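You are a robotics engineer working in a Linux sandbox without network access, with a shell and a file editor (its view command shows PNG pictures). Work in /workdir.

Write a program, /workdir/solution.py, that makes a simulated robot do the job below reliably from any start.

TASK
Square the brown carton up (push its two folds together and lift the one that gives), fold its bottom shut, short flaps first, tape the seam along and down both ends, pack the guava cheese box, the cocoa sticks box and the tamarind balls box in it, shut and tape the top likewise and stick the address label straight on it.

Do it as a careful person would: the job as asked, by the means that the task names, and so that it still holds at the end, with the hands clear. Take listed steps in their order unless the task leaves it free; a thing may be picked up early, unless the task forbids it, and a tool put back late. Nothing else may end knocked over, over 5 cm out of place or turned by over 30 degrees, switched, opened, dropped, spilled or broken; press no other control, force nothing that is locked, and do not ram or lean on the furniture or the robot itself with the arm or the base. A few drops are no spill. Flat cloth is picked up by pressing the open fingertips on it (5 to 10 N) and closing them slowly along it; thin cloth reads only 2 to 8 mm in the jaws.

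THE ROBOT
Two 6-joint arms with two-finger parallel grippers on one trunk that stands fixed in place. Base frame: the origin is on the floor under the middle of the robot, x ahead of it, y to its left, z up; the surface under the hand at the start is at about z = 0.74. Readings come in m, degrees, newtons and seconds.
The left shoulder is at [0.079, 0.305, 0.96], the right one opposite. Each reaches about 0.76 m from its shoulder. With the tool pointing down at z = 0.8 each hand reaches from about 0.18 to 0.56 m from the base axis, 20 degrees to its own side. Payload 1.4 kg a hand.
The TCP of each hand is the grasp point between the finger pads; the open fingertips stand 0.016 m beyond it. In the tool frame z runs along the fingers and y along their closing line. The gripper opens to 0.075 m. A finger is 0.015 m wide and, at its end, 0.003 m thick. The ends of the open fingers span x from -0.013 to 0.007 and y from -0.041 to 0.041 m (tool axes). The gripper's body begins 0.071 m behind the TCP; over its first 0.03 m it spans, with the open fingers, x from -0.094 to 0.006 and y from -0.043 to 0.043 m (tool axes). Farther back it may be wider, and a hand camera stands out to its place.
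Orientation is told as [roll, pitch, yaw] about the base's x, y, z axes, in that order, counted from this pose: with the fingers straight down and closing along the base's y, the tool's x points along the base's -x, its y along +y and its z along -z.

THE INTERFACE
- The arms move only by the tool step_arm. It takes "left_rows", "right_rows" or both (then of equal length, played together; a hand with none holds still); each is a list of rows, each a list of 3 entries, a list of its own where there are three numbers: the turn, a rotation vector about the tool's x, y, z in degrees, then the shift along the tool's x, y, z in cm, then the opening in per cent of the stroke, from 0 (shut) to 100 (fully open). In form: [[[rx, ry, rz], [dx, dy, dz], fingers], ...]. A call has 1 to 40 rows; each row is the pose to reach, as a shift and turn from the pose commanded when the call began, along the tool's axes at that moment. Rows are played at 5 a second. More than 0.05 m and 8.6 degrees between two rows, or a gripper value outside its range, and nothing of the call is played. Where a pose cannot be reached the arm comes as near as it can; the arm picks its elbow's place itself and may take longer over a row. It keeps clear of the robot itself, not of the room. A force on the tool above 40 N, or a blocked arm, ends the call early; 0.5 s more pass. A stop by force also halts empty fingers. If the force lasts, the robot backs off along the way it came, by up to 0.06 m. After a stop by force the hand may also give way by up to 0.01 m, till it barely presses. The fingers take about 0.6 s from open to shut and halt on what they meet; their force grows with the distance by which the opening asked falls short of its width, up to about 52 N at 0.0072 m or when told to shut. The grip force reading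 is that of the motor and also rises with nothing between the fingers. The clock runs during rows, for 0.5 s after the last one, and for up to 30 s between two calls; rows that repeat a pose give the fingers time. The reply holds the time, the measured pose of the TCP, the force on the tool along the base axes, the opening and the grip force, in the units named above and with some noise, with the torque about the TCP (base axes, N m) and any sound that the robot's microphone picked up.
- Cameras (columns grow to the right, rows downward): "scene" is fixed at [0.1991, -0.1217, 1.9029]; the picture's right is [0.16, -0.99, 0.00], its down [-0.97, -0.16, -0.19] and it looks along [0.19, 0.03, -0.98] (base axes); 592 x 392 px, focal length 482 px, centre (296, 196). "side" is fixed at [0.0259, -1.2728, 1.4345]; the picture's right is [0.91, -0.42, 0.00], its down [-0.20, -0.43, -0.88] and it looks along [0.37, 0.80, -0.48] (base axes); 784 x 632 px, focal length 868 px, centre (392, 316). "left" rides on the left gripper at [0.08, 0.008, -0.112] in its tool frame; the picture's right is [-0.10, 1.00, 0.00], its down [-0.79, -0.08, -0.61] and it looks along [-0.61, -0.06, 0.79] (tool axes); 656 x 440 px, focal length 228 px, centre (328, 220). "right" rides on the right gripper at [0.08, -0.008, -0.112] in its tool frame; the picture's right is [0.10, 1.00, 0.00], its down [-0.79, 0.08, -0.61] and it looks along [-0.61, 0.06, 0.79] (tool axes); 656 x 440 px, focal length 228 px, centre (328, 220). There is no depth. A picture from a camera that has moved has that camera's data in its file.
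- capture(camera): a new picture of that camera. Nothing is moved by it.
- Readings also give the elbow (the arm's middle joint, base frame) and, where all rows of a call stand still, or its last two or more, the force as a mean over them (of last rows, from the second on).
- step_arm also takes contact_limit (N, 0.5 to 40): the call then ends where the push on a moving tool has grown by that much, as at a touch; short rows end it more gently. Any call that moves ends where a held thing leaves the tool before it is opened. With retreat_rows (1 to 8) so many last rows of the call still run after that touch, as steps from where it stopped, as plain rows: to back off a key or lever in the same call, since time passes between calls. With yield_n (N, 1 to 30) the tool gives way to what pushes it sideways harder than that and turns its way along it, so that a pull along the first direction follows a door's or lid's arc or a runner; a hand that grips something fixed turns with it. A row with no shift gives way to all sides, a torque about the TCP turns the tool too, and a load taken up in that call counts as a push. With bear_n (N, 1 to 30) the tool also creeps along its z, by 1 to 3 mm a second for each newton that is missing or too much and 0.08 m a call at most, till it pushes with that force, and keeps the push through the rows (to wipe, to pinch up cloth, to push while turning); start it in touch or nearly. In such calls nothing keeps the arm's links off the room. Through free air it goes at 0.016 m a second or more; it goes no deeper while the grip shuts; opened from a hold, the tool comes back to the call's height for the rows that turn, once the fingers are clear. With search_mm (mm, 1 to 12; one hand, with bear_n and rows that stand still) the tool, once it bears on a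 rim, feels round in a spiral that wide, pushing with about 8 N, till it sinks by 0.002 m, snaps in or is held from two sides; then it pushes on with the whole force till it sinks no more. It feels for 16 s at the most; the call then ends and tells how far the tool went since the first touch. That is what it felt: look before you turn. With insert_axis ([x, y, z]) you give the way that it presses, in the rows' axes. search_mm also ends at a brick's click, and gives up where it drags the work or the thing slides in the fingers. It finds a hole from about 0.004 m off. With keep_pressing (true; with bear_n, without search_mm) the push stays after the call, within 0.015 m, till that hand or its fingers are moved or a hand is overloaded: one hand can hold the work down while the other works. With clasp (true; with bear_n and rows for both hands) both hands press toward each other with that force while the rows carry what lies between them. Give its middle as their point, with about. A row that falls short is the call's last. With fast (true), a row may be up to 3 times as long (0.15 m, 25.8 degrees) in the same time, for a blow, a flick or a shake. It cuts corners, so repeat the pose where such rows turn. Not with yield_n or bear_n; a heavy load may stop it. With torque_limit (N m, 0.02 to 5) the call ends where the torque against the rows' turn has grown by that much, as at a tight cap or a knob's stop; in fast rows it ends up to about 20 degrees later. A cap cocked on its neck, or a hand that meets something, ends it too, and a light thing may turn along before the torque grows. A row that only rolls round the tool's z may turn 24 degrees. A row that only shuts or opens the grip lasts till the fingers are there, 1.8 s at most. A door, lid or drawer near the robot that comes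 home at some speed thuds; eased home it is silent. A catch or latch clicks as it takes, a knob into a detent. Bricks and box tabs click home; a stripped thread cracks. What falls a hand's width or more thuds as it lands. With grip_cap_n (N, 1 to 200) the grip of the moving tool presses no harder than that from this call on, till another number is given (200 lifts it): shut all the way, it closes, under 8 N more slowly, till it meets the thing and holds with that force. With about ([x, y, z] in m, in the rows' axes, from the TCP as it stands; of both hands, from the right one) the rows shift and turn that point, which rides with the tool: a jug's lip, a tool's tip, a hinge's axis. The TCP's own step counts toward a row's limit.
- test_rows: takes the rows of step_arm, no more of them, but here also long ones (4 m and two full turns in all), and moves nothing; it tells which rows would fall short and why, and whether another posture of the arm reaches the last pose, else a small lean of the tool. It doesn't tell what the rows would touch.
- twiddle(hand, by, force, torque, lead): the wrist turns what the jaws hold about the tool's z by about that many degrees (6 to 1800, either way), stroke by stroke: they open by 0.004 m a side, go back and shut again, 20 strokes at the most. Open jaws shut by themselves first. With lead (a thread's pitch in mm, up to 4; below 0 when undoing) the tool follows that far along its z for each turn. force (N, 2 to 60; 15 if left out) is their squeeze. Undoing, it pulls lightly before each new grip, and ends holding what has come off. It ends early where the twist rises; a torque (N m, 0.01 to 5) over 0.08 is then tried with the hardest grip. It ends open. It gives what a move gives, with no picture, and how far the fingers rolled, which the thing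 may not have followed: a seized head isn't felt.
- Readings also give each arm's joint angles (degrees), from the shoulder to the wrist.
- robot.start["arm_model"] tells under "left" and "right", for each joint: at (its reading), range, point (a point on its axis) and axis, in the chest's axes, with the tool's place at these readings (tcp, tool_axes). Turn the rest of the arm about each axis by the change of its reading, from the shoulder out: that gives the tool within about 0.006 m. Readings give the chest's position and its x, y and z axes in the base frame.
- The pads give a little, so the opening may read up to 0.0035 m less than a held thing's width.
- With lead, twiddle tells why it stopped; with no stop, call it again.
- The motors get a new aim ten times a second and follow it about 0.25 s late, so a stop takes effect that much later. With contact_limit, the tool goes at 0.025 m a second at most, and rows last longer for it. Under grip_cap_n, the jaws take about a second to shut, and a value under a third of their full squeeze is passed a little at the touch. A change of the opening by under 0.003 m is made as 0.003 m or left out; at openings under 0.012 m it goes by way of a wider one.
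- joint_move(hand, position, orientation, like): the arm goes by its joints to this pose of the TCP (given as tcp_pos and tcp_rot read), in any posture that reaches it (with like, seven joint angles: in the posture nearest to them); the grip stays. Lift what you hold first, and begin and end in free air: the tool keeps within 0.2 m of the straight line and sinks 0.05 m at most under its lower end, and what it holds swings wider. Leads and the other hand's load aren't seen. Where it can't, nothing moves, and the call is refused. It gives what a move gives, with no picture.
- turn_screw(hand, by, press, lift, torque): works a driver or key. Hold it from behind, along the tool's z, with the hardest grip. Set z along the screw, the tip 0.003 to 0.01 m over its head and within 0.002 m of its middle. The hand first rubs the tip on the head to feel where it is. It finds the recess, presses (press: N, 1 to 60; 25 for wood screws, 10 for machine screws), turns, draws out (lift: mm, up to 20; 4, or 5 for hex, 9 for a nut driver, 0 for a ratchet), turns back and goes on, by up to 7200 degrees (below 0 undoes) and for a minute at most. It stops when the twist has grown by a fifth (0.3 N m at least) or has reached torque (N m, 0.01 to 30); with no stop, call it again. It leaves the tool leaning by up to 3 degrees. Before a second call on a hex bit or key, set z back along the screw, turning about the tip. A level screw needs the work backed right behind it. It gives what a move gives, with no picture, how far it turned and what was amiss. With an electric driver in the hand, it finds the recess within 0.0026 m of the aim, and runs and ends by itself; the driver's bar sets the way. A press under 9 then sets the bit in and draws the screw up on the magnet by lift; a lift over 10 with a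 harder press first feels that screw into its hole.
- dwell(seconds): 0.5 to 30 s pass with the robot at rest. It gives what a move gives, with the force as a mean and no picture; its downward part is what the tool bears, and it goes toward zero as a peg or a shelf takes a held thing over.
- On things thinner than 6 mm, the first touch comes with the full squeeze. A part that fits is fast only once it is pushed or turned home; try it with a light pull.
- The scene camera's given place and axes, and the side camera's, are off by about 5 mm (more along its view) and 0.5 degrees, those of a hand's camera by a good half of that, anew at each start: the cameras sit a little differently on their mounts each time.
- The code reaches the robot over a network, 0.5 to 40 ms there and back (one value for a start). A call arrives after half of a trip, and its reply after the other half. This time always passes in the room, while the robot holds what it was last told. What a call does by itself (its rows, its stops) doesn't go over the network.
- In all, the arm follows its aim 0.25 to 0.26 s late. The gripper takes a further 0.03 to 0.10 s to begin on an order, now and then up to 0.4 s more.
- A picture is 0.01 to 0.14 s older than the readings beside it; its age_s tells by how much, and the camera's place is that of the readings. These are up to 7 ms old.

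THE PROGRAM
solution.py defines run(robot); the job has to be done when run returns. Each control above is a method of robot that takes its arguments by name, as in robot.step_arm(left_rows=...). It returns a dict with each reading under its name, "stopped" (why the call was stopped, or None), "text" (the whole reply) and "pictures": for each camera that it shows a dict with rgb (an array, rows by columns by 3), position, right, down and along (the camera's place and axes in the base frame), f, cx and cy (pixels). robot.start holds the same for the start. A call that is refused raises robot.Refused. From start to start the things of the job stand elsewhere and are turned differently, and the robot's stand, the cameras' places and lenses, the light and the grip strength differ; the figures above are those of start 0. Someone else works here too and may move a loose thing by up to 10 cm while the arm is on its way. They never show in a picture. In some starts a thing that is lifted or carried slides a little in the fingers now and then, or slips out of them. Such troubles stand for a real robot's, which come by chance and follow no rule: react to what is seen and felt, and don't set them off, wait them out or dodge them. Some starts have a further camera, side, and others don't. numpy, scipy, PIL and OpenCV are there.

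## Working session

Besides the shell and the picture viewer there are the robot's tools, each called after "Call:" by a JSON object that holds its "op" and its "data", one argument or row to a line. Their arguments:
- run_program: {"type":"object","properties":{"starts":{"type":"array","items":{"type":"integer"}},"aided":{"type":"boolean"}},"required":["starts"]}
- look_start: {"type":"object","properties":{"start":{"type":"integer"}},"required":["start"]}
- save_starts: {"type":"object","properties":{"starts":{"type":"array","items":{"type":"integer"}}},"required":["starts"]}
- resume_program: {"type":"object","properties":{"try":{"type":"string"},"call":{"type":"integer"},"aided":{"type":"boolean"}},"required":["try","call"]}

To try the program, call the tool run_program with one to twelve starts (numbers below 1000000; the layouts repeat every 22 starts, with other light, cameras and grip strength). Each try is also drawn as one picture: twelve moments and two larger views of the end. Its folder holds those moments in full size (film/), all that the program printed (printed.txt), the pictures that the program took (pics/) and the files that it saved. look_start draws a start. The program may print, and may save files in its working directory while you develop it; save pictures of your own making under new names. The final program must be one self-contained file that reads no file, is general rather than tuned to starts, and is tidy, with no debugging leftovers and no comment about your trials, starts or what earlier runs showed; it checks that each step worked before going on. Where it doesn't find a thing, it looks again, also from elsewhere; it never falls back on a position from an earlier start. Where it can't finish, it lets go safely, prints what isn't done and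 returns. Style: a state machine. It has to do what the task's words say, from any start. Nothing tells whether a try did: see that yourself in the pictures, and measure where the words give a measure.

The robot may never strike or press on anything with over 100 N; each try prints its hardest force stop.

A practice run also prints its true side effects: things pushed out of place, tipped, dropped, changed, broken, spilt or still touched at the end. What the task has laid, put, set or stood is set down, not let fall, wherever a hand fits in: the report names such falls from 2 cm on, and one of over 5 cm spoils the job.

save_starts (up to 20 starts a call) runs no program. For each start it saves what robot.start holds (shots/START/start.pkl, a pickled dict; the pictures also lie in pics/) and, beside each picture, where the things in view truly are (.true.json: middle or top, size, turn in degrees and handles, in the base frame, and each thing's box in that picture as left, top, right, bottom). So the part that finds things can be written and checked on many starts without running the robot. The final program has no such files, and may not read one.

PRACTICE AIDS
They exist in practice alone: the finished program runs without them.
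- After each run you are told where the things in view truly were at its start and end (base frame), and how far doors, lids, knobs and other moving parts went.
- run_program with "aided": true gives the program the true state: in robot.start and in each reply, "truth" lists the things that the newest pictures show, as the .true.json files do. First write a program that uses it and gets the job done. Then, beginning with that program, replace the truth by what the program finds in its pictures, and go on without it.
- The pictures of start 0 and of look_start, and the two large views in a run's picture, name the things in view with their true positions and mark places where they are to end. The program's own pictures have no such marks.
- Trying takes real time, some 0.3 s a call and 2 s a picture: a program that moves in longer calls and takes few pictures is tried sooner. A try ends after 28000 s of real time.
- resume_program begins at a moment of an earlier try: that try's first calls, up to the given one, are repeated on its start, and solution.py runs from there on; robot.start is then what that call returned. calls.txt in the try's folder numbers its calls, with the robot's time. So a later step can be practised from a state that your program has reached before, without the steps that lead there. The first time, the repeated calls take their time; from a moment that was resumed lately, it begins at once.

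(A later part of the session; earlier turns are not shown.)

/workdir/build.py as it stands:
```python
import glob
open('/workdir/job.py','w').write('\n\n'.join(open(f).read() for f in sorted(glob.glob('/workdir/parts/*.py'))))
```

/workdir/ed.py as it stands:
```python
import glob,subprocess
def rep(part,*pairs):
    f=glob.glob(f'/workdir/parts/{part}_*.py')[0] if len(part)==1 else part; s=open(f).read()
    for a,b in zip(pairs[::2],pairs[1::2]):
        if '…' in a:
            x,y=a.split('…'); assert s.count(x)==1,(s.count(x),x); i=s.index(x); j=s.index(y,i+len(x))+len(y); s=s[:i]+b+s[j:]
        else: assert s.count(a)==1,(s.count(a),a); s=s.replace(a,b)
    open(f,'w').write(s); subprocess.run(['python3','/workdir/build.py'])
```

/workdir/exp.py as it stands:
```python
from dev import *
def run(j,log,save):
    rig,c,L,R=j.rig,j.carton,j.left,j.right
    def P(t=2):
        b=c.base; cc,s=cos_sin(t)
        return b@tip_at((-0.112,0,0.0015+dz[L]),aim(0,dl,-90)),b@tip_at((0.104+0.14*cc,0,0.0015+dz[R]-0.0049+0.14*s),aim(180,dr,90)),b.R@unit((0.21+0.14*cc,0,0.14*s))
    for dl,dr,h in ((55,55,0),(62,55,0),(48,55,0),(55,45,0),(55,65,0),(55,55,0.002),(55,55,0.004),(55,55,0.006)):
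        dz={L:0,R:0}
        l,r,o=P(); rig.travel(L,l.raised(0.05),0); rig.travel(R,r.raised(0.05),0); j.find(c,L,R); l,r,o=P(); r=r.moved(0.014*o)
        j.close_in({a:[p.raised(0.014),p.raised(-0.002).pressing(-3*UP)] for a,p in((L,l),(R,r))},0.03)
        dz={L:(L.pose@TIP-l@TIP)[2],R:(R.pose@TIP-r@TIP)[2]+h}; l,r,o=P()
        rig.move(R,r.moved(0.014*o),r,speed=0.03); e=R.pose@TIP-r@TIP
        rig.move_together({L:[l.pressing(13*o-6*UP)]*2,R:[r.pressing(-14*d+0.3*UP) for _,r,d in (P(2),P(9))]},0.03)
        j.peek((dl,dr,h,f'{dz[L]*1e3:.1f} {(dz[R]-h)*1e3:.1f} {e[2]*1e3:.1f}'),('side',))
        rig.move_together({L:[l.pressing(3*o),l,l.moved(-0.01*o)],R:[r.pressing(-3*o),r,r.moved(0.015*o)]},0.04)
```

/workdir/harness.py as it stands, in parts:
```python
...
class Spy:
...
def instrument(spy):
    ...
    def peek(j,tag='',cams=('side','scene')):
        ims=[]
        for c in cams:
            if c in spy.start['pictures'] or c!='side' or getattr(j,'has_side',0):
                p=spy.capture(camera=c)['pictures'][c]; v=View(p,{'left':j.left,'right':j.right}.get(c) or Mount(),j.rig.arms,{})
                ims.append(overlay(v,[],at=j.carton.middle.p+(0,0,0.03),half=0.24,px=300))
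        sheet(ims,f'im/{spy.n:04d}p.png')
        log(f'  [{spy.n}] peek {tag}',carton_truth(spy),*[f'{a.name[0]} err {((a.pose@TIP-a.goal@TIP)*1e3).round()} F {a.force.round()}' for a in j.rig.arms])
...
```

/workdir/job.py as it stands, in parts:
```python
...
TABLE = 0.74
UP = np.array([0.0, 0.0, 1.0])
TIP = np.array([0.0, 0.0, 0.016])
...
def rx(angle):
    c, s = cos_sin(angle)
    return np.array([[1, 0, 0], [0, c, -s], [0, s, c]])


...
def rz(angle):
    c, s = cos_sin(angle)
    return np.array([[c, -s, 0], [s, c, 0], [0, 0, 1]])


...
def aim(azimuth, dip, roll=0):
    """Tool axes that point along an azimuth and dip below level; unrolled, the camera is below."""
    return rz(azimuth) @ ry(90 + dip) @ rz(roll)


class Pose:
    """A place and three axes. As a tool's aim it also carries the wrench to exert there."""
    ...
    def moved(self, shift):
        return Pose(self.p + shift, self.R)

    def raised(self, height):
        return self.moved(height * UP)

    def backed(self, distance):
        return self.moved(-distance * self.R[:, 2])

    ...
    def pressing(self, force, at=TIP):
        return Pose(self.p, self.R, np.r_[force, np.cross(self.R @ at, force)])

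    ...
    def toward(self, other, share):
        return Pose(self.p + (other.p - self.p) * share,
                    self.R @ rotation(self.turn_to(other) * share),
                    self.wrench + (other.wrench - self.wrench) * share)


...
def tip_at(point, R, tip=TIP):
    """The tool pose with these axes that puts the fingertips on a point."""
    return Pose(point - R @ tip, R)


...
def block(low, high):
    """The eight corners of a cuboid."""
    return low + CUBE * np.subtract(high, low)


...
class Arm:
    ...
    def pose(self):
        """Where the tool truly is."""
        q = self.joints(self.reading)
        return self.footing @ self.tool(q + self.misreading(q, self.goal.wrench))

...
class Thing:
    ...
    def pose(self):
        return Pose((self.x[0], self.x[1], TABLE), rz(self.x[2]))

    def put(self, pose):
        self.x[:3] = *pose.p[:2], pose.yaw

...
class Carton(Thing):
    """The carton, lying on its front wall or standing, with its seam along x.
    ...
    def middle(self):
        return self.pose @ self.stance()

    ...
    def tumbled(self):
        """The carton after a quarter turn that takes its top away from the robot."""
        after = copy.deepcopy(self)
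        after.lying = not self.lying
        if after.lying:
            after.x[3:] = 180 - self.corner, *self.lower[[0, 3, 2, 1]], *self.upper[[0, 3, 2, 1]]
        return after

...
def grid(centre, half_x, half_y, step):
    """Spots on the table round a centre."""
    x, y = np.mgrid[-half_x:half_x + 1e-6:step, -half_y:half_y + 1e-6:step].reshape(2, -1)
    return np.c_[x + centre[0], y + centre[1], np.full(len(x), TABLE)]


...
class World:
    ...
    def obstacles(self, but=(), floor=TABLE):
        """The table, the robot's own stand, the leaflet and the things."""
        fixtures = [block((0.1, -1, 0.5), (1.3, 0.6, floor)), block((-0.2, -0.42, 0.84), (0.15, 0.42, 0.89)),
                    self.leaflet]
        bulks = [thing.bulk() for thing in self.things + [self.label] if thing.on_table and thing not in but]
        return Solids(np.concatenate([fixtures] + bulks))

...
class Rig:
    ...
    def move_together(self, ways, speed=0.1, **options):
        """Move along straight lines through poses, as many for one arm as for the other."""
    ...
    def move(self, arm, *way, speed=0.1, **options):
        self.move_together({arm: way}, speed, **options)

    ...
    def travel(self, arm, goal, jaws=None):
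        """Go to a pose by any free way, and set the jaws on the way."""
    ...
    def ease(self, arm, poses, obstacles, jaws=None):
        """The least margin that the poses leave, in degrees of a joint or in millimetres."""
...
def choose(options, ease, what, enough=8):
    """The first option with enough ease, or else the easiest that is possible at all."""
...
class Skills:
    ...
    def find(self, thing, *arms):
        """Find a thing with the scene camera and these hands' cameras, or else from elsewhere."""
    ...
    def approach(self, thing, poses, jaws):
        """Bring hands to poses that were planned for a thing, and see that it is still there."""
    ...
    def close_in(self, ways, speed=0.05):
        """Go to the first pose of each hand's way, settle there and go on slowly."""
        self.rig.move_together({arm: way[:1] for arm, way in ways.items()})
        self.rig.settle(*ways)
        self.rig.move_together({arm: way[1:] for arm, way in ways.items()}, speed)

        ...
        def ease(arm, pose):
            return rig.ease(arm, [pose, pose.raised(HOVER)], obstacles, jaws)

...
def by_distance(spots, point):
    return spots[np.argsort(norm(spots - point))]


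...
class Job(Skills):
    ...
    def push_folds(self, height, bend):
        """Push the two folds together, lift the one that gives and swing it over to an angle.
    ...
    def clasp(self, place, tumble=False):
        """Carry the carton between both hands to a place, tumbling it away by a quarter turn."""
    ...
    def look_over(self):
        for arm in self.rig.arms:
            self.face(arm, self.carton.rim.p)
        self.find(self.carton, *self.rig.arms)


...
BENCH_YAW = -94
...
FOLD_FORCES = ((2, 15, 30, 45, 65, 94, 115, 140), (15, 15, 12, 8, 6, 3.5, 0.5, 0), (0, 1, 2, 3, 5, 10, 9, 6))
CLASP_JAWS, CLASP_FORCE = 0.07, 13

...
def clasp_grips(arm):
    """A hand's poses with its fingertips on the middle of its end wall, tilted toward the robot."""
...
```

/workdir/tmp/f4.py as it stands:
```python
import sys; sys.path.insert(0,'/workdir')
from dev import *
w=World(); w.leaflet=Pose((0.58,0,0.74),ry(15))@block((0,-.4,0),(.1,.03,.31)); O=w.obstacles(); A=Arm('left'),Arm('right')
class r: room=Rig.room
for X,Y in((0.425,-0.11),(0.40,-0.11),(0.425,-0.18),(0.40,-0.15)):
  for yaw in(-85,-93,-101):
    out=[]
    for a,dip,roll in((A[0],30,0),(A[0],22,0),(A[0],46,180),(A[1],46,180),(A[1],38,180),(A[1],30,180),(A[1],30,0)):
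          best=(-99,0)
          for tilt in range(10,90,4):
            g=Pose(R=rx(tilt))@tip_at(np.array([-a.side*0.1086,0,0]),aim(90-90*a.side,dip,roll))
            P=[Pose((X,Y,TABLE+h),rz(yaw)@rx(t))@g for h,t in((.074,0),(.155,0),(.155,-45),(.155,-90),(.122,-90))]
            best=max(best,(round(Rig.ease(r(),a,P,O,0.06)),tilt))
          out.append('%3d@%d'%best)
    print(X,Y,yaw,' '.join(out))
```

Call:
{"op": "resume_program", "data": {
  "try": "071_start0",
  "call": 233,
  "aided": true
}}

```text
start 0: the program ran to its end; ended at 392 s after 39 calls; force stops 0; side effects: parcel back is still touched; parcel back top is still touched; picture: runs/072_start0/film.png
truly, at the start (base frame, m): brown carton middle [0.417, -0.239, 0.742], turned -63.0 degrees; guava cheese box middle [0.467, -0.025, 0.756], turned -93.0 degrees; brown carton inside top [0.377, -0.259, 0.813], turned -63.0 degrees; cocoa sticks box middle [0.634, -0.162, 0.758], turned -8.0 degrees; tamarind balls box middle [0.324, -0.055, 0.759], turned 12.0 degrees; address label middle [0.603, 0.012, 0.815], turned -104.0 degrees; brown carton left bottom flap middle [0.327, -0.245, 0.748], turned to 0.0 degrees (shut 90.0, open 0.0); brown carton front bottom flap middle [0.34, -0.278, 0.742], turned to 0.0 degrees (shut 90.0, open 0.0); brown carton left wall middle [0.401, -0.207, 0.748], turned to 2.0 degrees (shut 90.0, open 0.0); brown carton back bottom flap middle [0.405, -0.403, 0.751], turned to 0.0 degrees (shut 90.0, open 0.0); brown carton right bottom flap middle [0.424, -0.432, 0.744], turned to -0.0 degrees (shut 90.0, open 0.0); brown carton back wall middle [0.481, -0.363, 0.751], turned to 178.0 degrees (shut 90.0, open 0.0); brown carton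 left top flap middle [0.474, -0.17, 0.748], turned to 0.0 degrees (shut 90.0, open 0.0); brown carton front top flap middle [0.493, -0.199, 0.742], turned to 0.0 degrees (shut 90.0, open 0.0); brown carton back top flap middle [0.558, -0.323, 0.751], turned to 0.0 degrees (shut 90.0, open 0.0); brown carton right top flap middle [0.571, -0.356, 0.744], turned to -0.0 degrees (shut 90.0, open 0.0)
truly, at the end (base frame, m): guava cheese box middle [0.432, 0.148, 0.756], turned -59.0 degrees; cocoa sticks box middle [0.634, -0.162, 0.758], turned -8.0 degrees; tamarind balls box middle [0.332, 0.106, 0.759], turned -31.0 degrees; address label middle [0.603, 0.012, 0.815], turned -104.0 degrees; brown carton left wall middle [0.385, 0.008, 0.814], turned to 87.7 degrees (shut 90.0, open 0.0); brown carton right wall middle [0.375, -0.205, 0.814], turned to 87.7 degrees (shut 90.0, open 0.0); brown carton left top flap middle [0.468, 0.004, 0.814], turned to 0.4 degrees (shut 90.0, open 0.0); brown carton back wall middle [0.38, -0.101, 0.885], turned to 92.4 degrees (shut 90.0, open 0.0); brown carton back top flap middle [0.466, -0.106, 0.885], turned to 0.2 degrees (shut 90.0, open 0.0); brown carton right top flap middle [0.458, -0.209, 0.813], turned to -0.0 degrees (shut 90.0, open 0.0); brown carton right bottom flap middle [0.293, -0.201, 0.813], turned to -0.0 degrees (shut 90.0, open 0.0); brown carton left bottom flap middle [0.303, 0.012, 0.814], turned to 0.0 degrees (shut 90.0, open 0.0); brown carton back bottom flap middle [0.294, -0.097, 0.885], turned to 0.0 degrees (shut 90.0, open 0.0); brown carton front top flap middle [0.467, -0.1, 0.742], turned to 1.3 degrees (shut 90.0, open 0.0); brown carton front bottom flap middle [0.294, -0.092, 0.742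], turned to 0.2 degrees (shut 90.0, open 0.0); label feeder middle [0.64, 0.003, 0.777], turned -104.0 degrees
truly, parts that move: brown carton left bottom flap turns from 90 (shut) to 0 (open) degrees: 0 at the start, 0 to 0 on the way, 0 at the end; brown carton front bottom flap turns from 90 (shut) to 0 (open) degrees: 0 at the start, 0 to 0.2 on the way, 0.2 at the end; brown carton left wall turns from 90 (shut) to 0 (open) degrees: 2 at the start, 2 to 135 on the way, 87.7 at the end; brown carton back bottom flap turns from 90 (shut) to 0 (open) degrees: 0 at the start, 0 to 0 on the way, 0 at the end; brown carton right bottom flap turns from 90 (shut) to 0 (open) degrees: -0 at the start, -0 to -0 on the way, -0 at the end; brown carton back wall turns from 90 (shut) to 0 (open) degrees: 178 at the start, 45 to 178 on the way, 92.4 at the end; brown carton left top flap turns from 90 (shut) to 0 (open) degrees: 0 at the start, 0 to 0.4 on the way, 0.4 at the end; brown carton front top flap turns from 90 (shut) to 0 (open) degrees: 0 at the start, 0 to 1.3 on the way, 1.3 at the end
```

```bash
cd /workdir && W=230 ./G | sed 's/botLFRB.*l err/l err/'; ./M 072_0:p
```

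```text
== runs/072_start0
[233] t=355 stand it on its top
  [240] brown  0.98 [ 0.388 -0.143] -94 89 2 2 -2 -0 0 -1 -1 1 | mid [ 0.389 -0.146  0.813] yaw -94.0 wall 87.5 botLFRB 0 0 -0 0 top 0 nan -0 0
  [245] peek clasp:1469/1 mid [ 0.388 -0.146  0.814] yaw -93.0 wall 89.8 l err [ 1. -0.  1.] F [1. 6. 0.] r err [-2.  1. -1.] F [ 0. -6. -1.]
  [247] peek clasp:1469/2 mid [ 0.382 -0.147  0.871] yaw -92.0 wall 73.1 l err [-6. -6.  0.] F [-0.  3. -5.] r err [-4.  3. -1.] F [ 2. -2. -4.]
  [249] peek clasp:1469/3 mid [ 0.395 -0.134  0.865] yaw -92.0 wall 69.6 l err [-7. -8.  3.] F [-2.  3. -1.] r err [-7.  5.  0.] F [-2. -3.  3.]
  [251] peek clasp:1469/4 mid [ 0.384 -0.133  0.853] yaw -91.0 wall 67.4 l err [ -5. -13.  10.] F [-0.  0. -4.] r err [-7.  6.  2.] F [ 2. -2. -5.]
  [253] peek clasp:1469/5 mid [ 0.381 -0.111  0.812] yaw -94.0 wall 79.3 l err [ -2. -13.  12.] F [-6.  2.  0.] r err [-7.  6.  4.] F [ 1.  0. -4.]
  [255] peek clasp:1469/6 mid [ 0.381 -0.111  0.812] yaw -94.0 wall 79.3 l err [ -0. -12.  10.] F [-6.  2.  0.] r err [-7.  8.  6.] F [-5.  3.  2.]
  [257] peek clasp:1469/7 mid [ 0.381 -0.111  0.812] yaw -94.0 wall 79.3 l err [  1. -12.   8.] F [-7.  1.  0.] r err [-5.  7.  8.] F [-3.  2.  1.]
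  [259] peek clasp:1469/8 mid [ 0.381 -0.111  0.812] yaw -94.0 wall 79.2 l err [  1. -12.   6.] F [-9.  0.  2.] r err [-4.  7.  8.] F [-5.  2.  1.]
  [261] peek clasp:1469/9 mid [ 0.38  -0.112  0.812] yaw -93.0 wall 77.4 l err [  3. -13.  10.] F [-8. -1.  4.] r err [-2.  6.  9.] F [-4.  2.  2.]
  [263] peek clasp:1469/10 mid [ 0.38  -0.116  0.811] yaw -93.0 wall 73.7 l err [  3. -21.  32.] F [ 4.  2. 13.] r err [-2.  7. 18.] F [-3. -5.  8.]
  [265] peek clasp:1469/11 mid [ 0.381 -0.116  0.812] yaw -93.0 wall 73.6 l err [  4. -21.  41.] F [ 1.  2. 17.] r err [-0.  8. 27.] F [ -4. -10.  13.]
  [267] peek clasp:1471/1 mid [ 0.381 -0.116  0.811] yaw -93.0 wall 73.2 l err [  4. -21.  41.] F [-2. -2. 17.] r err [-0.  7. 26.] F [-2. -6. 12.]
  [269] peek clasp:1471/2 mid [ 0.381 -0.099  0.814] yaw -93.0 wall 87.7 l err [  4. -25.  47.] F [-3. -1. 18.] r err [-2.  1.  2.] F [-4.  4.  2.]
  [272] brown  0.77 [ 0.364 -0.098] -101 88 -0 -6 1 0 -0 3 6 -1 | mid [ 0.381 -0.099  0.814] yaw -93.0 wall 87.7 botLFRB 0 0 -0 0 top 0 1 -0 0
[272] t=391 end
```

View /workdir/tmp/a.png

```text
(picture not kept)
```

```bash
cd /workdir && python3 - <<'E'
from ed import rep
rep('h',"CLASP_JAWS, CLASP_FORCE = 0.06, 7","CLASP_JAWS, CLASP_FORCE = 0.07, 13")
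rep('./harness.py',"half=0.24,px=400","half=0.24,px=300")
E
STEP="clasp:2" CAMS="side left" ./R 071_start0 233 "" look
```

```text
/workdir/runs/071_start0/st/233.pkl
```

Call:
{"op": "resume_program", "data": {
  "try": "071_start0",
  "call": 233,
  "aided": true
}}

```text
start 0: the program ran to its end; ended at 386 s after 34 calls; force stops 0; side effects: parcel back top is still touched; picture: runs/073_start0/film.png
truly, at the start (base frame, m): brown carton middle [0.417, -0.239, 0.742], turned -63.0 degrees; guava cheese box middle [0.467, -0.025, 0.756], turned -93.0 degrees; brown carton inside top [0.377, -0.259, 0.813], turned -63.0 degrees; cocoa sticks box middle [0.634, -0.162, 0.758], turned -8.0 degrees; tamarind balls box middle [0.324, -0.055, 0.759], turned 12.0 degrees; address label middle [0.603, 0.012, 0.815], turned -104.0 degrees; brown carton left bottom flap middle [0.327, -0.245, 0.748], turned to 0.0 degrees (shut 90.0, open 0.0); brown carton front bottom flap middle [0.34, -0.278, 0.742], turned to 0.0 degrees (shut 90.0, open 0.0); brown carton left wall middle [0.401, -0.207, 0.748], turned to 2.0 degrees (shut 90.0, open 0.0); brown carton back bottom flap middle [0.405, -0.403, 0.751], turned to 0.0 degrees (shut 90.0, open 0.0); brown carton right bottom flap middle [0.424, -0.432, 0.744], turned to -0.0 degrees (shut 90.0, open 0.0); brown carton back wall middle [0.481, -0.363, 0.751], turned to 178.0 degrees (shut 90.0, open 0.0); brown carton left top flap middle [0.474, -0.17, 0.748], turned to 0.0 degrees (shut 90.0, open 0.0); brown carton front top flap middle [0.493, -0.199, 0.742], turned to 0.0 degrees (shut 90.0, open 0.0); brown carton back top flap middle [0.558, -0.323, 0.751], turned to 0.0 degrees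 (shut 90.0, open 0.0); brown carton right top flap middle [0.571, -0.356, 0.744], turned to -0.0 degrees (shut 90.0, open 0.0)
truly, at the end (base frame, m): brown carton middle [0.375, -0.097, 0.742], turned -96.0 degrees; guava cheese box middle [0.432, 0.148, 0.756], turned -59.0 degrees; cocoa sticks box middle [0.634, -0.162, 0.758], turned -8.0 degrees; tamarind balls box middle [0.332, 0.106, 0.759], turned -31.0 degrees; address label middle [0.603, 0.012, 0.815], turned -104.0 degrees; brown carton back wall middle [0.377, -0.083, 0.885], turned to 84.4 degrees (shut 90.0, open 0.0); brown carton left wall middle [0.388, 0.016, 0.813], turned to 95.6 degrees (shut 90.0, open 0.0); brown carton left top flap middle [0.47, 0.007, 0.813], turned to 0.4 degrees (shut 90.0, open 0.0); brown carton back top flap middle [0.463, -0.092, 0.883], turned to 3.3 degrees (shut 90.0, open 0.0); brown carton right wall middle [0.365, -0.196, 0.814], turned to 95.6 degrees (shut 90.0, open 0.0); brown carton right top flap middle [0.447, -0.206, 0.813], turned to -0.9 degrees (shut 90.0, open 0.0); brown carton left bottom flap middle [0.306, 0.025, 0.813], turned to 0.0 degrees (shut 90.0, open 0.0); brown carton back bottom flap middle [0.291, -0.074, 0.885], turned to 0.1 degrees (shut 90.0, open 0.0); brown carton right bottom flap middle [0.283, -0.188, 0.813], turned to 0.0 degrees (shut 90.0, open 0.0); brown carton front top flap middle [0.461, -0.106, 0.743], turned to 1.6 degrees (shut 90.0, open 0.0); brown carton front bottom flap middle [0.29, -0.088, 0.742], turned to 0.3 degrees (shut 90.0, open 0.0)
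truly, parts that move: brown carton left bottom flap turns from 90 (shut) to 0 (open) degrees: 0 at the start, 0 to 0 on the way, 0 at the end; brown carton front bottom flap turns from 90 (shut) to 0 (open) degrees: 0 at the start, 0 to 0.3 on the way, 0.3 at the end; brown carton left wall turns from 90 (shut) to 0 (open) degrees: 2 at the start, 2 to 95.6 on the way, 95.6 at the end; brown carton back bottom flap turns from 90 (shut) to 0 (open) degrees: 0 at the start, 0 to 0.1 on the way, 0.1 at the end; brown carton right bottom flap turns from 90 (shut) to 0 (open) degrees: -0 at the start, -0 to -0 on the way, 0 at the end; brown carton back wall turns from 90 (shut) to 0 (open) degrees: 178 at the start, 84.4 to 178 on the way, 84.4 at the end; brown carton left top flap turns from 90 (shut) to 0 (open) degrees: 0 at the start, 0 to 0.4 on the way, 0.4 at the end; brown carton front top flap turns from 90 (shut) to 0 (open) degrees: 0 at the start, 0 to 1.6 on the way, 1.6 at the end
```

```bash
cd /workdir && W=230 ./G | sed 's/botLFRB.*l err/l err/'; ./M 073_0:p
```

```text
== runs/073_start0
[233] t=355 stand it on its top
  [240] brown  0.99 [ 0.388 -0.143] -94 89 2 -4 -2 0 2 -0 -0 1 | mid [ 0.389 -0.146  0.814] yaw -94.0 wall 87.5 botLFRB 0 0 -0 0 top 0 0 -0 0
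  [246] peek clasp:1469/2 mid [ 0.372 -0.146  0.865] yaw -88.0 wall 66.0 l err [-17. -12.   1.] F [-1.  5. -7.] r err [-8.  7.  2.] F [ 4. -5. -4.]
  [249] peek clasp:1469/4 mid [ 0.386 -0.13   0.857] yaw -87.0 wall 61.1 l err [-13. -20.  18.] F [-3.  2. -3.] r err [-12.  11.   5.] F [ 0.  0. -4.]
  [252] peek clasp:1469/6 mid [ 0.374 -0.108  0.813] yaw -96.0 wall 80.8 l err [ -6. -20.  22.] F [-6.  3.  0.] r err [-10.  12.  12.] F [-1. -1.  1.]
  [255] peek clasp:1469/8 mid [ 0.374 -0.108  0.813] yaw -96.0 wall 80.8 l err [ -2. -18.  17.] F [-7.  2.  1.] r err [-5. 11. 14.] F [-4.  2.  0.]
  [258] peek clasp:1469/10 mid [ 0.374 -0.114  0.812] yaw -96.0 wall 76.4 l err [ -1. -26.  38.] F [5. 0. 8.] r err [-1. 11. 20.] F [-1. -2.  6.]
  [261] peek clasp:1469/11 mid [ 0.376 -0.114  0.813] yaw -96.0 wall 76.4 l err [  1. -26.  46.] F [-2.  1. 13.] r err [ 1. 12. 28.] F [-2. -6. 10.]
  [264] peek clasp:1471/2 mid [ 0.376 -0.09   0.813] yaw -96.0 wall 95.6 l err [  2. -23.  50.] F [ 3.  1. 17.] r err [-1.  0.  2.] F [-4.  3.  1.]
  [267] brown  0.76 [ 0.384 -0.096] -102 87 4 -6 2 -1 -0 3 6 -1 | mid [ 0.376 -0.09   0.813] yaw -96.0 wall 95.6 botLFRB 0 0 0 0 top 0 2 -1 3
[267] t=386 end
```

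View /workdir/tmp/a.png

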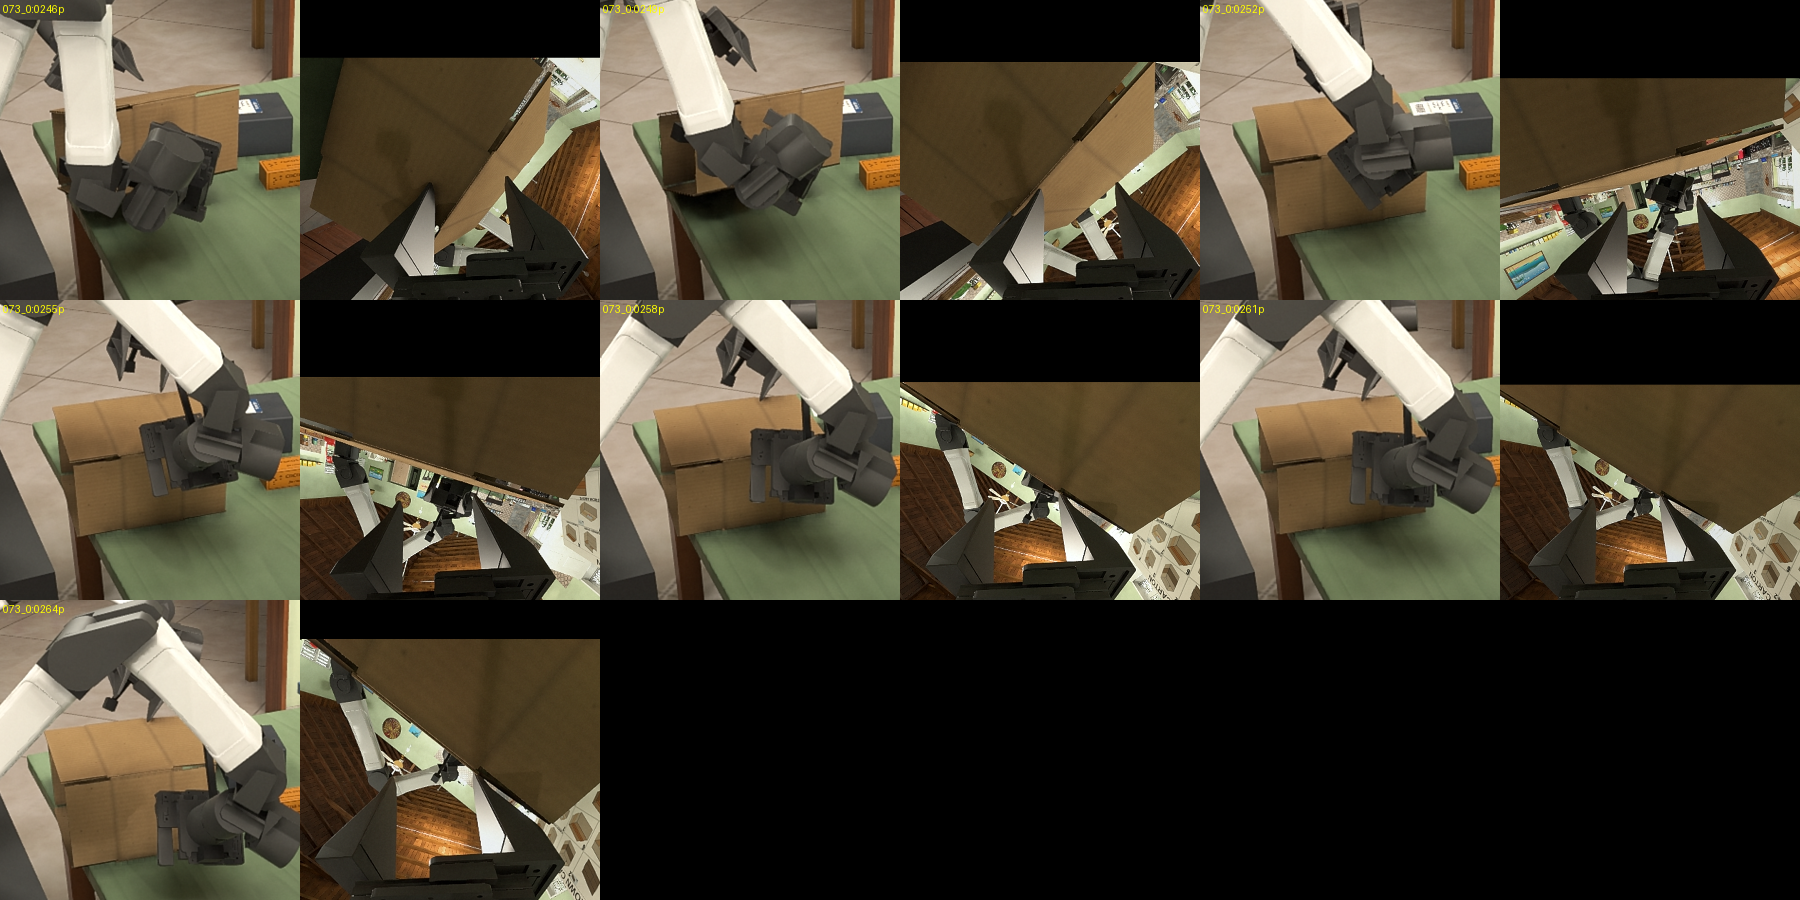

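```bash
cd /workdir && python3 tmp/f4.py | head -6; cat > exp.py <<'E'
from dev import *
def run(j,log,save):
    rig,c,L,R=j.rig,j.carton,j.left,j.right
    O=j.world.obstacles(but=[c])
    for dl,roll,tl in ((15,0,50),(22,0,50),(46,180,40),(30,0,0)):
        def G(a,d,roll,t): return Pose(R=rx(t))@tip_at((-a.side*0.1086,0,0),aim(90-90*a.side,d,roll),TIP+(0.004 if roll else -0.006,0,0))
        g={L:G(L,dl,roll,tl),R:G(R,38,180,62)}
        def hand(a,h,gap,f=0):
            m=Pose(c.middle.p,c.pose.R).raised(h); i=a.side*m.R[:,0]; return (m.moved(-gap*i)@g[a]).pressing(f*i)
        log(dl,roll,tl,[round(rig.ease(a,[hand(a,0,0),hand(a,.05,0)],O)) for a in g])
        try:
            for a in g: rig.travel(a,hand(a,0.01,0.03),0.07)
        except Trouble as e: log(e); continue
        j.find(c,L,R)
        j.close_in({a:[hand(a,0,0.012),hand(a,0,0),hand(a,0,0,9)] for a in g}); j.peek(0,('scene','left'))
        for h in (0.02,0.05): rig.move_together({a:[hand(a,h,0,9)] for a in g},0.05); j.peek(h,('left',))
        rig.move_together({a:[hand(a,0,0,9),hand(a,0,0),hand(a,0,0.04)] for a in g},0.05); j.find(c,L,R)
E
EXP=1 ./R 071_start0 233
```

```text
0.425 -0.11 -85  17@46  12@46  -1@66   2@78   2@82   3@86  -1@70
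0.425 -0.11 -93  15@54  13@54   3@66   3@70   7@70  10@74   0@70
0.425 -0.11 -101   4@66   9@66   7@70   4@58   9@62   7@66   2@58
0.4 -0.11 -85  16@46  11@42   0@62   4@74   6@78   4@82  -2@74
0.4 -0.11 -93  17@50  12@50   2@62   5@66  10@70  10@74  -1@22
0.4 -0.11 -101   7@62  12@58   8@66   7@58   9@58   6@66   0@54
/workdir/runs/071_start0/st/233.pkl
```

Call:
{"op": "resume_program", "data": {
  "try": "071_start0",
  "call": 233,
  "aided": true
}}

```text
start 0: the program ran to its end; ended at 431 s after 74 calls; force stops 0; side effects: none; picture: runs/074_start0/film.png
truly, at the start (base frame, m): brown carton middle [0.417, -0.239, 0.742], turned -63.0 degrees; guava cheese box middle [0.467, -0.025, 0.756], turned -93.0 degrees; brown carton inside top [0.377, -0.259, 0.813], turned -63.0 degrees; cocoa sticks box middle [0.634, -0.162, 0.758], turned -8.0 degrees; tamarind balls box middle [0.324, -0.055, 0.759], turned 12.0 degrees; address label middle [0.603, 0.012, 0.815], turned -104.0 degrees; brown carton left bottom flap middle [0.327, -0.245, 0.748], turned to 0.0 degrees (shut 90.0, open 0.0); brown carton front bottom flap middle [0.34, -0.278, 0.742], turned to 0.0 degrees (shut 90.0, open 0.0); brown carton left wall middle [0.401, -0.207, 0.748], turned to 2.0 degrees (shut 90.0, open 0.0); brown carton back bottom flap middle [0.405, -0.403, 0.751], turned to 0.0 degrees (shut 90.0, open 0.0); brown carton right bottom flap middle [0.424, -0.432, 0.744], turned to -0.0 degrees (shut 90.0, open 0.0); brown carton back wall middle [0.481, -0.363, 0.751], turned to 178.0 degrees (shut 90.0, open 0.0); brown carton left top flap middle [0.474, -0.17, 0.748], turned to 0.0 degrees (shut 90.0, open 0.0); brown carton front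 top flap middle [0.493, -0.199, 0.742], turned to 0.0 degrees (shut 90.0, open 0.0); brown carton back top flap middle [0.558, -0.323, 0.751], turned to 0.0 degrees (shut 90.0, open 0.0); brown carton right top flap middle [0.571, -0.356, 0.744], turned to -0.0 degrees (shut 90.0, open 0.0)
truly, at the end (base frame, m): brown carton middle [0.377, -0.125, 0.742], turned -83.0 degrees; guava cheese box middle [0.433, 0.148, 0.756], turned -59.0 degrees; cocoa sticks box middle [0.634, -0.162, 0.758], turned -8.0 degrees; tamarind balls box middle [0.322, 0.123, 0.759], turned -27.0 degrees; address label middle [0.603, 0.012, 0.815], turned -104.0 degrees; brown carton left wall middle [0.366, -0.04, 0.811], turned to 71.7 degrees (shut 90.0, open 0.0); brown carton right wall middle [0.392, -0.252, 0.81], turned to 71.7 degrees (shut 90.0, open 0.0); brown carton left top flap middle [0.448, -0.031, 0.811], turned to 0.3 degrees (shut 90.0, open 0.0); brown carton left bottom flap middle [0.285, -0.05, 0.811], turned to 0.0 degrees (shut 90.0, open 0.0); brown carton right bottom flap middle [0.31, -0.262, 0.809], turned to -0.0 degrees (shut 90.0, open 0.0); brown carton right top flap middle [0.474, -0.242, 0.809], turned to -0.0 degrees (shut 90.0, open 0.0); brown carton back wall middle [0.382, -0.168, 0.878], turned to 108.3 degrees (shut 90.0, open 0.0); brown carton front top flap middle [0.462, -0.114, 0.742], turned to 1.0 degrees (shut 90.0, open 0.0); brown carton front bottom flap middle [0.291, -0.135, 0.742], turned to 0.2 degrees (shut 90.0, open 0.0); brown carton back bottom flap middle [0.296, -0.178, 0.878], turned to 0.0 degrees (shut 90.0, open 0.0); brown carton back top flap middle [0.468, -0.158, 0.878], turned to 0.0 degrees (shut 90.0, open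 0.0)
truly, parts that move: brown carton left bottom flap turns from 90 (shut) to 0 (open) degrees: 0 at the start, 0 to 0 on the way, 0 at the end; brown carton front bottom flap turns from 90 (shut) to 0 (open) degrees: 0 at the start, 0 to 0.2 on the way, 0.2 at the end; brown carton left wall turns from 90 (shut) to 0 (open) degrees: 2 at the start, 2 to 89.9 on the way, 71.7 at the end; brown carton back bottom flap turns from 90 (shut) to 0 (open) degrees: 0 at the start, 0 to 0 on the way, 0 at the end; brown carton right bottom flap turns from 90 (shut) to 0 (open) degrees: -0 at the start, -0 to -0 on the way, -0 at the end; brown carton back wall turns from 90 (shut) to 0 (open) degrees: 178 at the start, 90.1 to 178 on the way, 108.3 at the end; brown carton left top flap turns from 90 (shut) to 0 (open) degrees: 0 at the start, 0 to 0.4 on the way, 0.3 at the end; brown carton front top flap turns from 90 (shut) to 0 (open) degrees: 0 at the start, 0 to 1.1 on the way, 1 at the end
```

```bash
cd /workdir && X=brown W=230 ./G | sed 's/botLFRB.*l err/l err/'; ./M 074_0:p
```

```text
== runs/074_start0
15 0 50 [-15, 5]
  [245] peek 0 mid [ 0.39  -0.146  0.814] yaw -94.0 wall 89.8 l err [ 1. -1.  2.] F [-1. 12.  1.] r err [-1.  1.  0.] F [ 2. -7. -1.]
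  [247] peek 0.02 mid [ 0.389 -0.145  0.83 ] yaw -94.0 wall 89.4 l err [ 1. -1. -1.] F [ 3.  8. -6.] r err [-1.  1. -2.] F [ 2. -9. -4.]
  [249] peek 0.05 mid [ 0.389 -0.145  0.86 ] yaw -94.0 wall 89.4 l err [ 1. -1. -2.] F [ 4.  7. -6.] r err [-1.  1. -3.] F [ 1. -8. -3.]
22 0 50 [-2, 7]
  [263] peek 0 mid [ 0.391 -0.149  0.814] yaw -94.0 wall 89.9 l err [ 0. -1.  3.] F [-1. 12.  1.] r err [-0.  0. -0.] F [ 0. -7. -1.]
  [265] peek 0.02 mid [ 0.39  -0.148  0.83 ] yaw -94.0 wall 89.6 l err [ 1. -1. -1.] F [ 4.  8. -6.] r err [-1.  1. -3.] F [ 1. -7. -4.]
  [267] peek 0.05 mid [ 0.39  -0.148  0.86 ] yaw -94.0 wall 89.8 l err [ 0. -0. -0.] F [ 2.  8. -7.] r err [-1.  1. -3.] F [ 2. -7. -4.]
46 180 40 [2, 7]
  [281] peek 0 mid [ 0.39  -0.152  0.814] yaw -93.0 wall 89.4 l err [ 1. -0. -1.] F [-1. 12. -2.] r err [1. 0. 1.] F [ 1. -8. -2.]
  [283] peek 0.02 mid [ 0.39  -0.153  0.822] yaw -93.0 wall 84.8 l err [ 1. -1. -0.] F [ 3.  8. -5.] r err [ 2. -0. -2.] F [ 1. -7. -3.]
  [285] peek 0.05 mid [ 0.379 -0.152  0.838] yaw -88.0 wall 71.8 l err [-4. -7.  5.] F [-0.  5. -3.] r err [-1.  2.  0.] F [ 2. -4. -4.]
30 0 0 [5, 7]
  [299] peek 0 mid [ 0.383 -0.152  0.814] yaw -83.0 wall 89.3 l err [ 1. -0.  1.] F [-6. 12.  0.] r err [-0.  0.  1.] F [  3. -10.   1.]
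  [301] peek 0.02 mid [ 0.383 -0.152  0.823] yaw -83.0 wall 83.8 l err [ 1. -1. -1.] F [-2.  9. -4.] r err [-1.  1.  0.] F [ 2. -7. -4.]
  [303] peek 0.05 mid [ 0.381 -0.151  0.841] yaw -84.0 wall 71.4 l err [ 4. -5.  5.] F [-0.  7. -4.] r err [-3.  4.  6.] F [ 3. -8. -4.]
```

View /workdir/tmp/a.png

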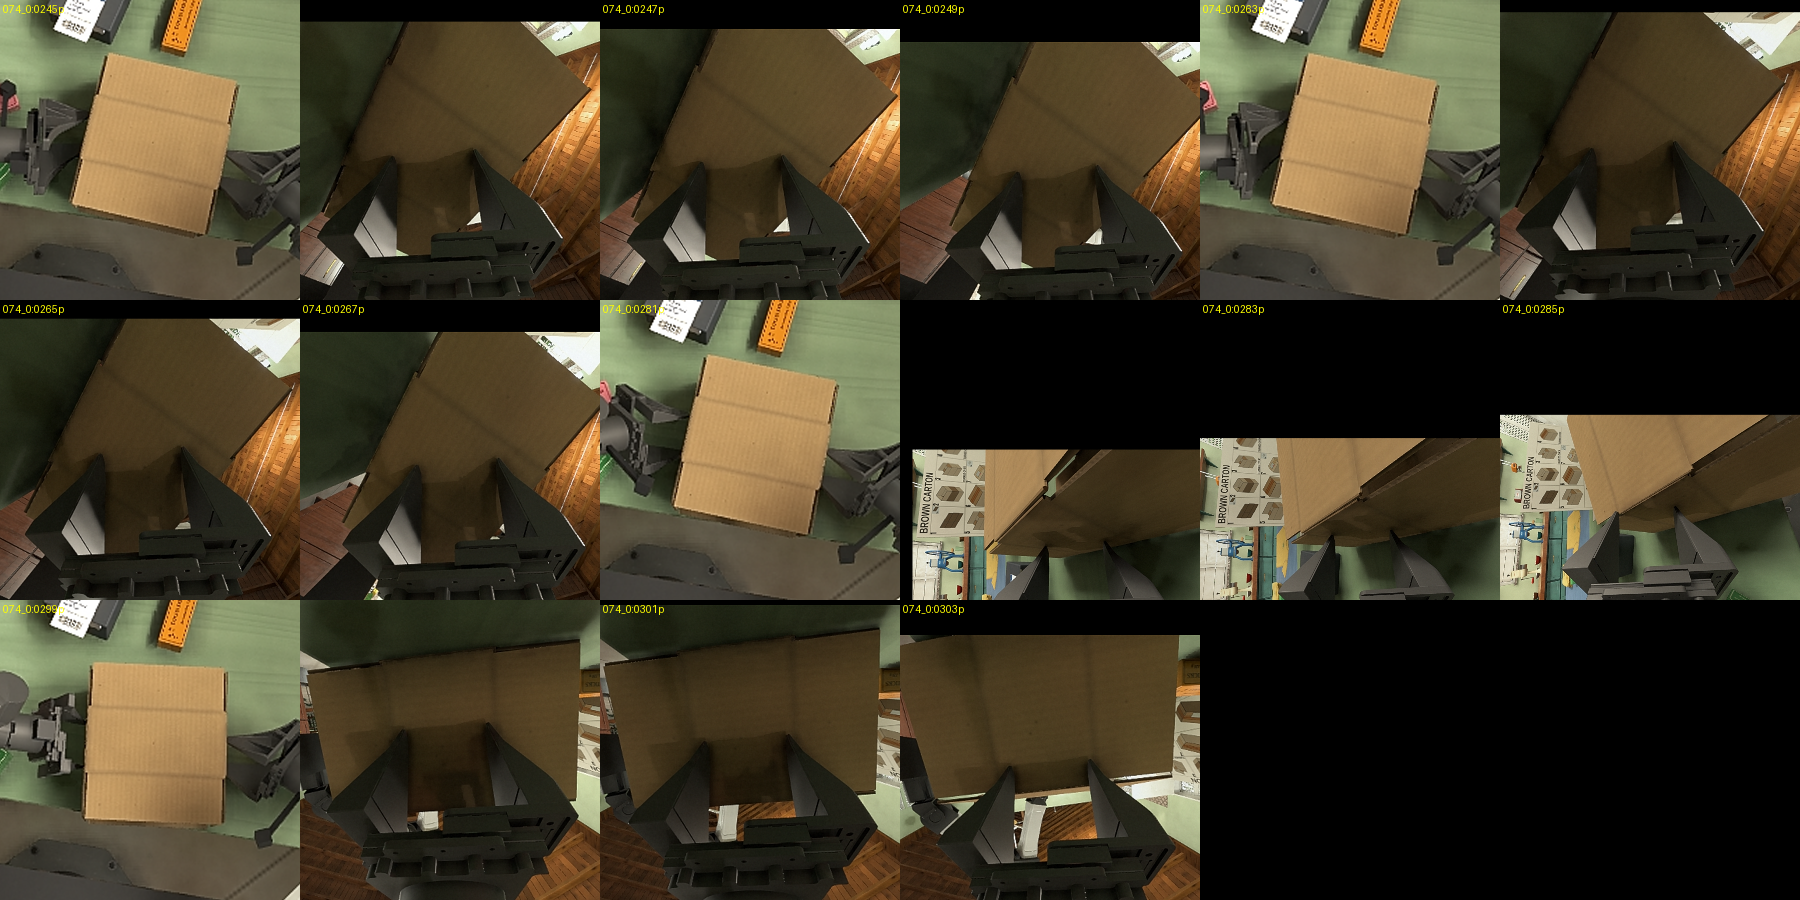

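```bash
cd /workdir && python3 - <<'E'
from ed import rep
rep('h','''    def clasp(self, place…        self.clasp(self.bench, tumble=True)
''','''    def clasp(self, places, tumble=False):
        """Carry the carton between both hands to one of some places, and tumble it if asked."""
        rig, carton = self.rig, self.carton
        after = carton.tumbled() if tumble else copy.deepcopy(carton)
        obstacles = self.world.obstacles(but=[carton])

        def path(place):
            after.put(place)
            start, end = Pose(carton.middle.p, carton.pose.R), Pose(after.middle.p, place.R @ rx(-90 * tumble))
            high = [pose.raised(TABLE + 0.16 - pose.p[2] if tumble else 0.012) for pose in (start, end)]
            over = Pose(high[1].p, place.R)
            return [start, high[0], *[over.toward(high[1], share) for share in np.linspace(0, 1, 1 + 6 * tumble)], end]

        def hand(arm, grip, middle, gap=0.0, force=0):
            inward = arm.side * middle.R[:, 0]
            return (middle.moved(-gap * inward) @ grip).pressing(force * inward)

        def plan(place, offset):
            middles, grips, least = path(place), {}, math.inf
            stations = [(middles[0], CLASP_GAP), (middles[-1], CLASP_GAP)] + [(middle, 0) for middle in middles]
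            for arm in rig.arms:
                options = clasp_grips(arm, offset)
                eases = [rig.ease(arm, (hand(arm, grip, *station) for station in stations), obstacles, CLASP_JAWS)
                         for grip in options]
                grips[arm], least = options[np.argmax(eases)], min(least, max(eases))
            return least, place, grips

        plans = (plan(place, offset) for place in places for offset in ((0, 0), (0.015, 0), (0, 0.015), (0.015, 0.015)))
        _, place, grips = choose(plans, lambda option: option[0], 'clasp the carton', 6)
        start = path(place)[0]
        self.approach(carton, {arm: hand(arm, grip, start, CLASP_GAP) for arm, grip in grips.items()}, CLASP_JAWS)
        middles = path(place)
        self.close_in({arm: [hand(arm, grip, middles[0], gap) for gap in (0.012, 0)] for arm, grip in grips.items()})
        rig.move_together({arm: [hand(arm, grip, middle, 0, CLASP_FORCE) for middle in middles]
                           + [hand(arm, grip, middles[-1], gap) for gap in (0, CLASP_GAP)]
                           for arm, grip in grips.items()}, 0.06)
        carton.x, carton.lying = after.x, after.lying
        self.look_over()

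    def tumble(self):
        """Give the carton a quarter turn, its top away from the robot."""
        spots = by_distance(grid(self.bench.p - (0.02, 0, 0), 0.02, 0.02, 0.02), self.bench.p)
        self.clasp([Pose(spot, rz(BENCH_YAW + turn)) for spot in spots for turn in (0, -4)], tumble=True)

    def stand_up(self):
        self.tumble()
''','''def clasp_grips(arm):…for axes in options]
''','''def clasp_grips(arm, offset):
    """A hand's poses with its fingertips near the middle of its end wall, tilted toward the robot."""
    if arm.side > 0:
        options, edge = [aim(0, 21)], -0.006
    else:
        options, edge = [aim(180, dip, 180) for dip in (30, 35)], 0.004
    wall = (-arm.side * (Carton.LENGTH / 2 + Carton.CARD), 0, 0)
    return [Pose((0, *offset), rx(tilt)) @ tip_at(wall, axes, TIP + (edge, 0, 0))
            for tilt in range(14, 88, 4) for axes in options]
''',"CLASP_JAWS, CLASP_FORCE = 0.07, 13","CLASP_JAWS, CLASP_GAP, CLASP_FORCE = 0.06, 0.03, 10",
'''            hands = {arm: [place.raised(0.075) @ clasp_grips(arm)[10]] for arm in rig.arms}
''','''            hands = {arm: [place.raised(0.075) @ clasp_grips(arm, (0, 0))[8]] for arm in rig.arms}
''',
'''                      self.squaring_place @ block((-0.18, -0.15, 0), (0.35, 0.15, 0.2))]
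''','''                      self.squaring_place @ block((-0.18, -0.15, 0), (0.35, 0.15, 0.2)),
                      *[place @ block((-0.34, -0.09, 0), (0, 0.06, 0.2)) for place in (self.bench, self.squaring_place)]]
''',
'''        carton, bend = self.carton, 137…self.push_folds(height, min(bend, 150))
''','''        for height in (0.0035, 0.0015, 0.0055, 0) * 2:
            if self.carton.corner > 84.5:
                return
            self.push_folds(height)
''',"def push_folds(self, height, bend):","def push_folds(self, height, bend=145):",
"aim(180, 50, 90))","aim(180, 45, 90))",
"        rig.move(left, stop, stop.backed(0.01), stop.backed(0.01).moved(-0.1 * outward))\n","        rig.move(left, stop, stop.backed(0.01), stop.moved(0.06 * UP - 0.15 * outward))\n")
E
python3 dry.py lay/*.pkl 'lay out the work' | sed "s/  ('\(touch_down\|push_folds\|swing\):[0-9]*', '[a-z]* room') -[0-4].[0-9]//g" | cut -c1-600; echo '{}' > cfg.json
```

```text
lay/0.pkl bench [ 0.485 -0.18 ] sq [ 0.395 -0.11 ] 22s 14 calls   TROUBLE make room: there is no way to move the guava cheese box [('make_room', 1303), ('carry_box', 1152)]
lay/12.pkl bench [ 0.385 -0.12 ] sq [ 0.425 -0.11 ] 196s 106 calls   TROUBLE stand it on its top: there is no way to clasp the carton [('stand_up', 1488), ('tumble', 1485), ('clasp', 1471)]    
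lay/14.pkl bench [ 0.455 -0.18 ] sq [ 0.365 -0.25 ] 237s 120 calls   ('approach:1098', 'right slack') -17.3    ('touch_down:1113', 'right slack') -17.3     ('push_folds:1414', 'right slack') -0.8    ('swing:1406', 'right slack') -7.4   ('push_folds:1425', 'right slack') -5.9   ('face:1073', 'right slack') -5.9   ('face:1073', 'arms') -5.6   ('approach:1098', 'arms') -5.6
lay/6.pkl bench [ 0.385 -0.12 ] sq [ 0.425 -0.14 ] 190s 105 calls       ('face:1073', 'arms') 4.5   ('approach:1098', 'arms') 4.5
```

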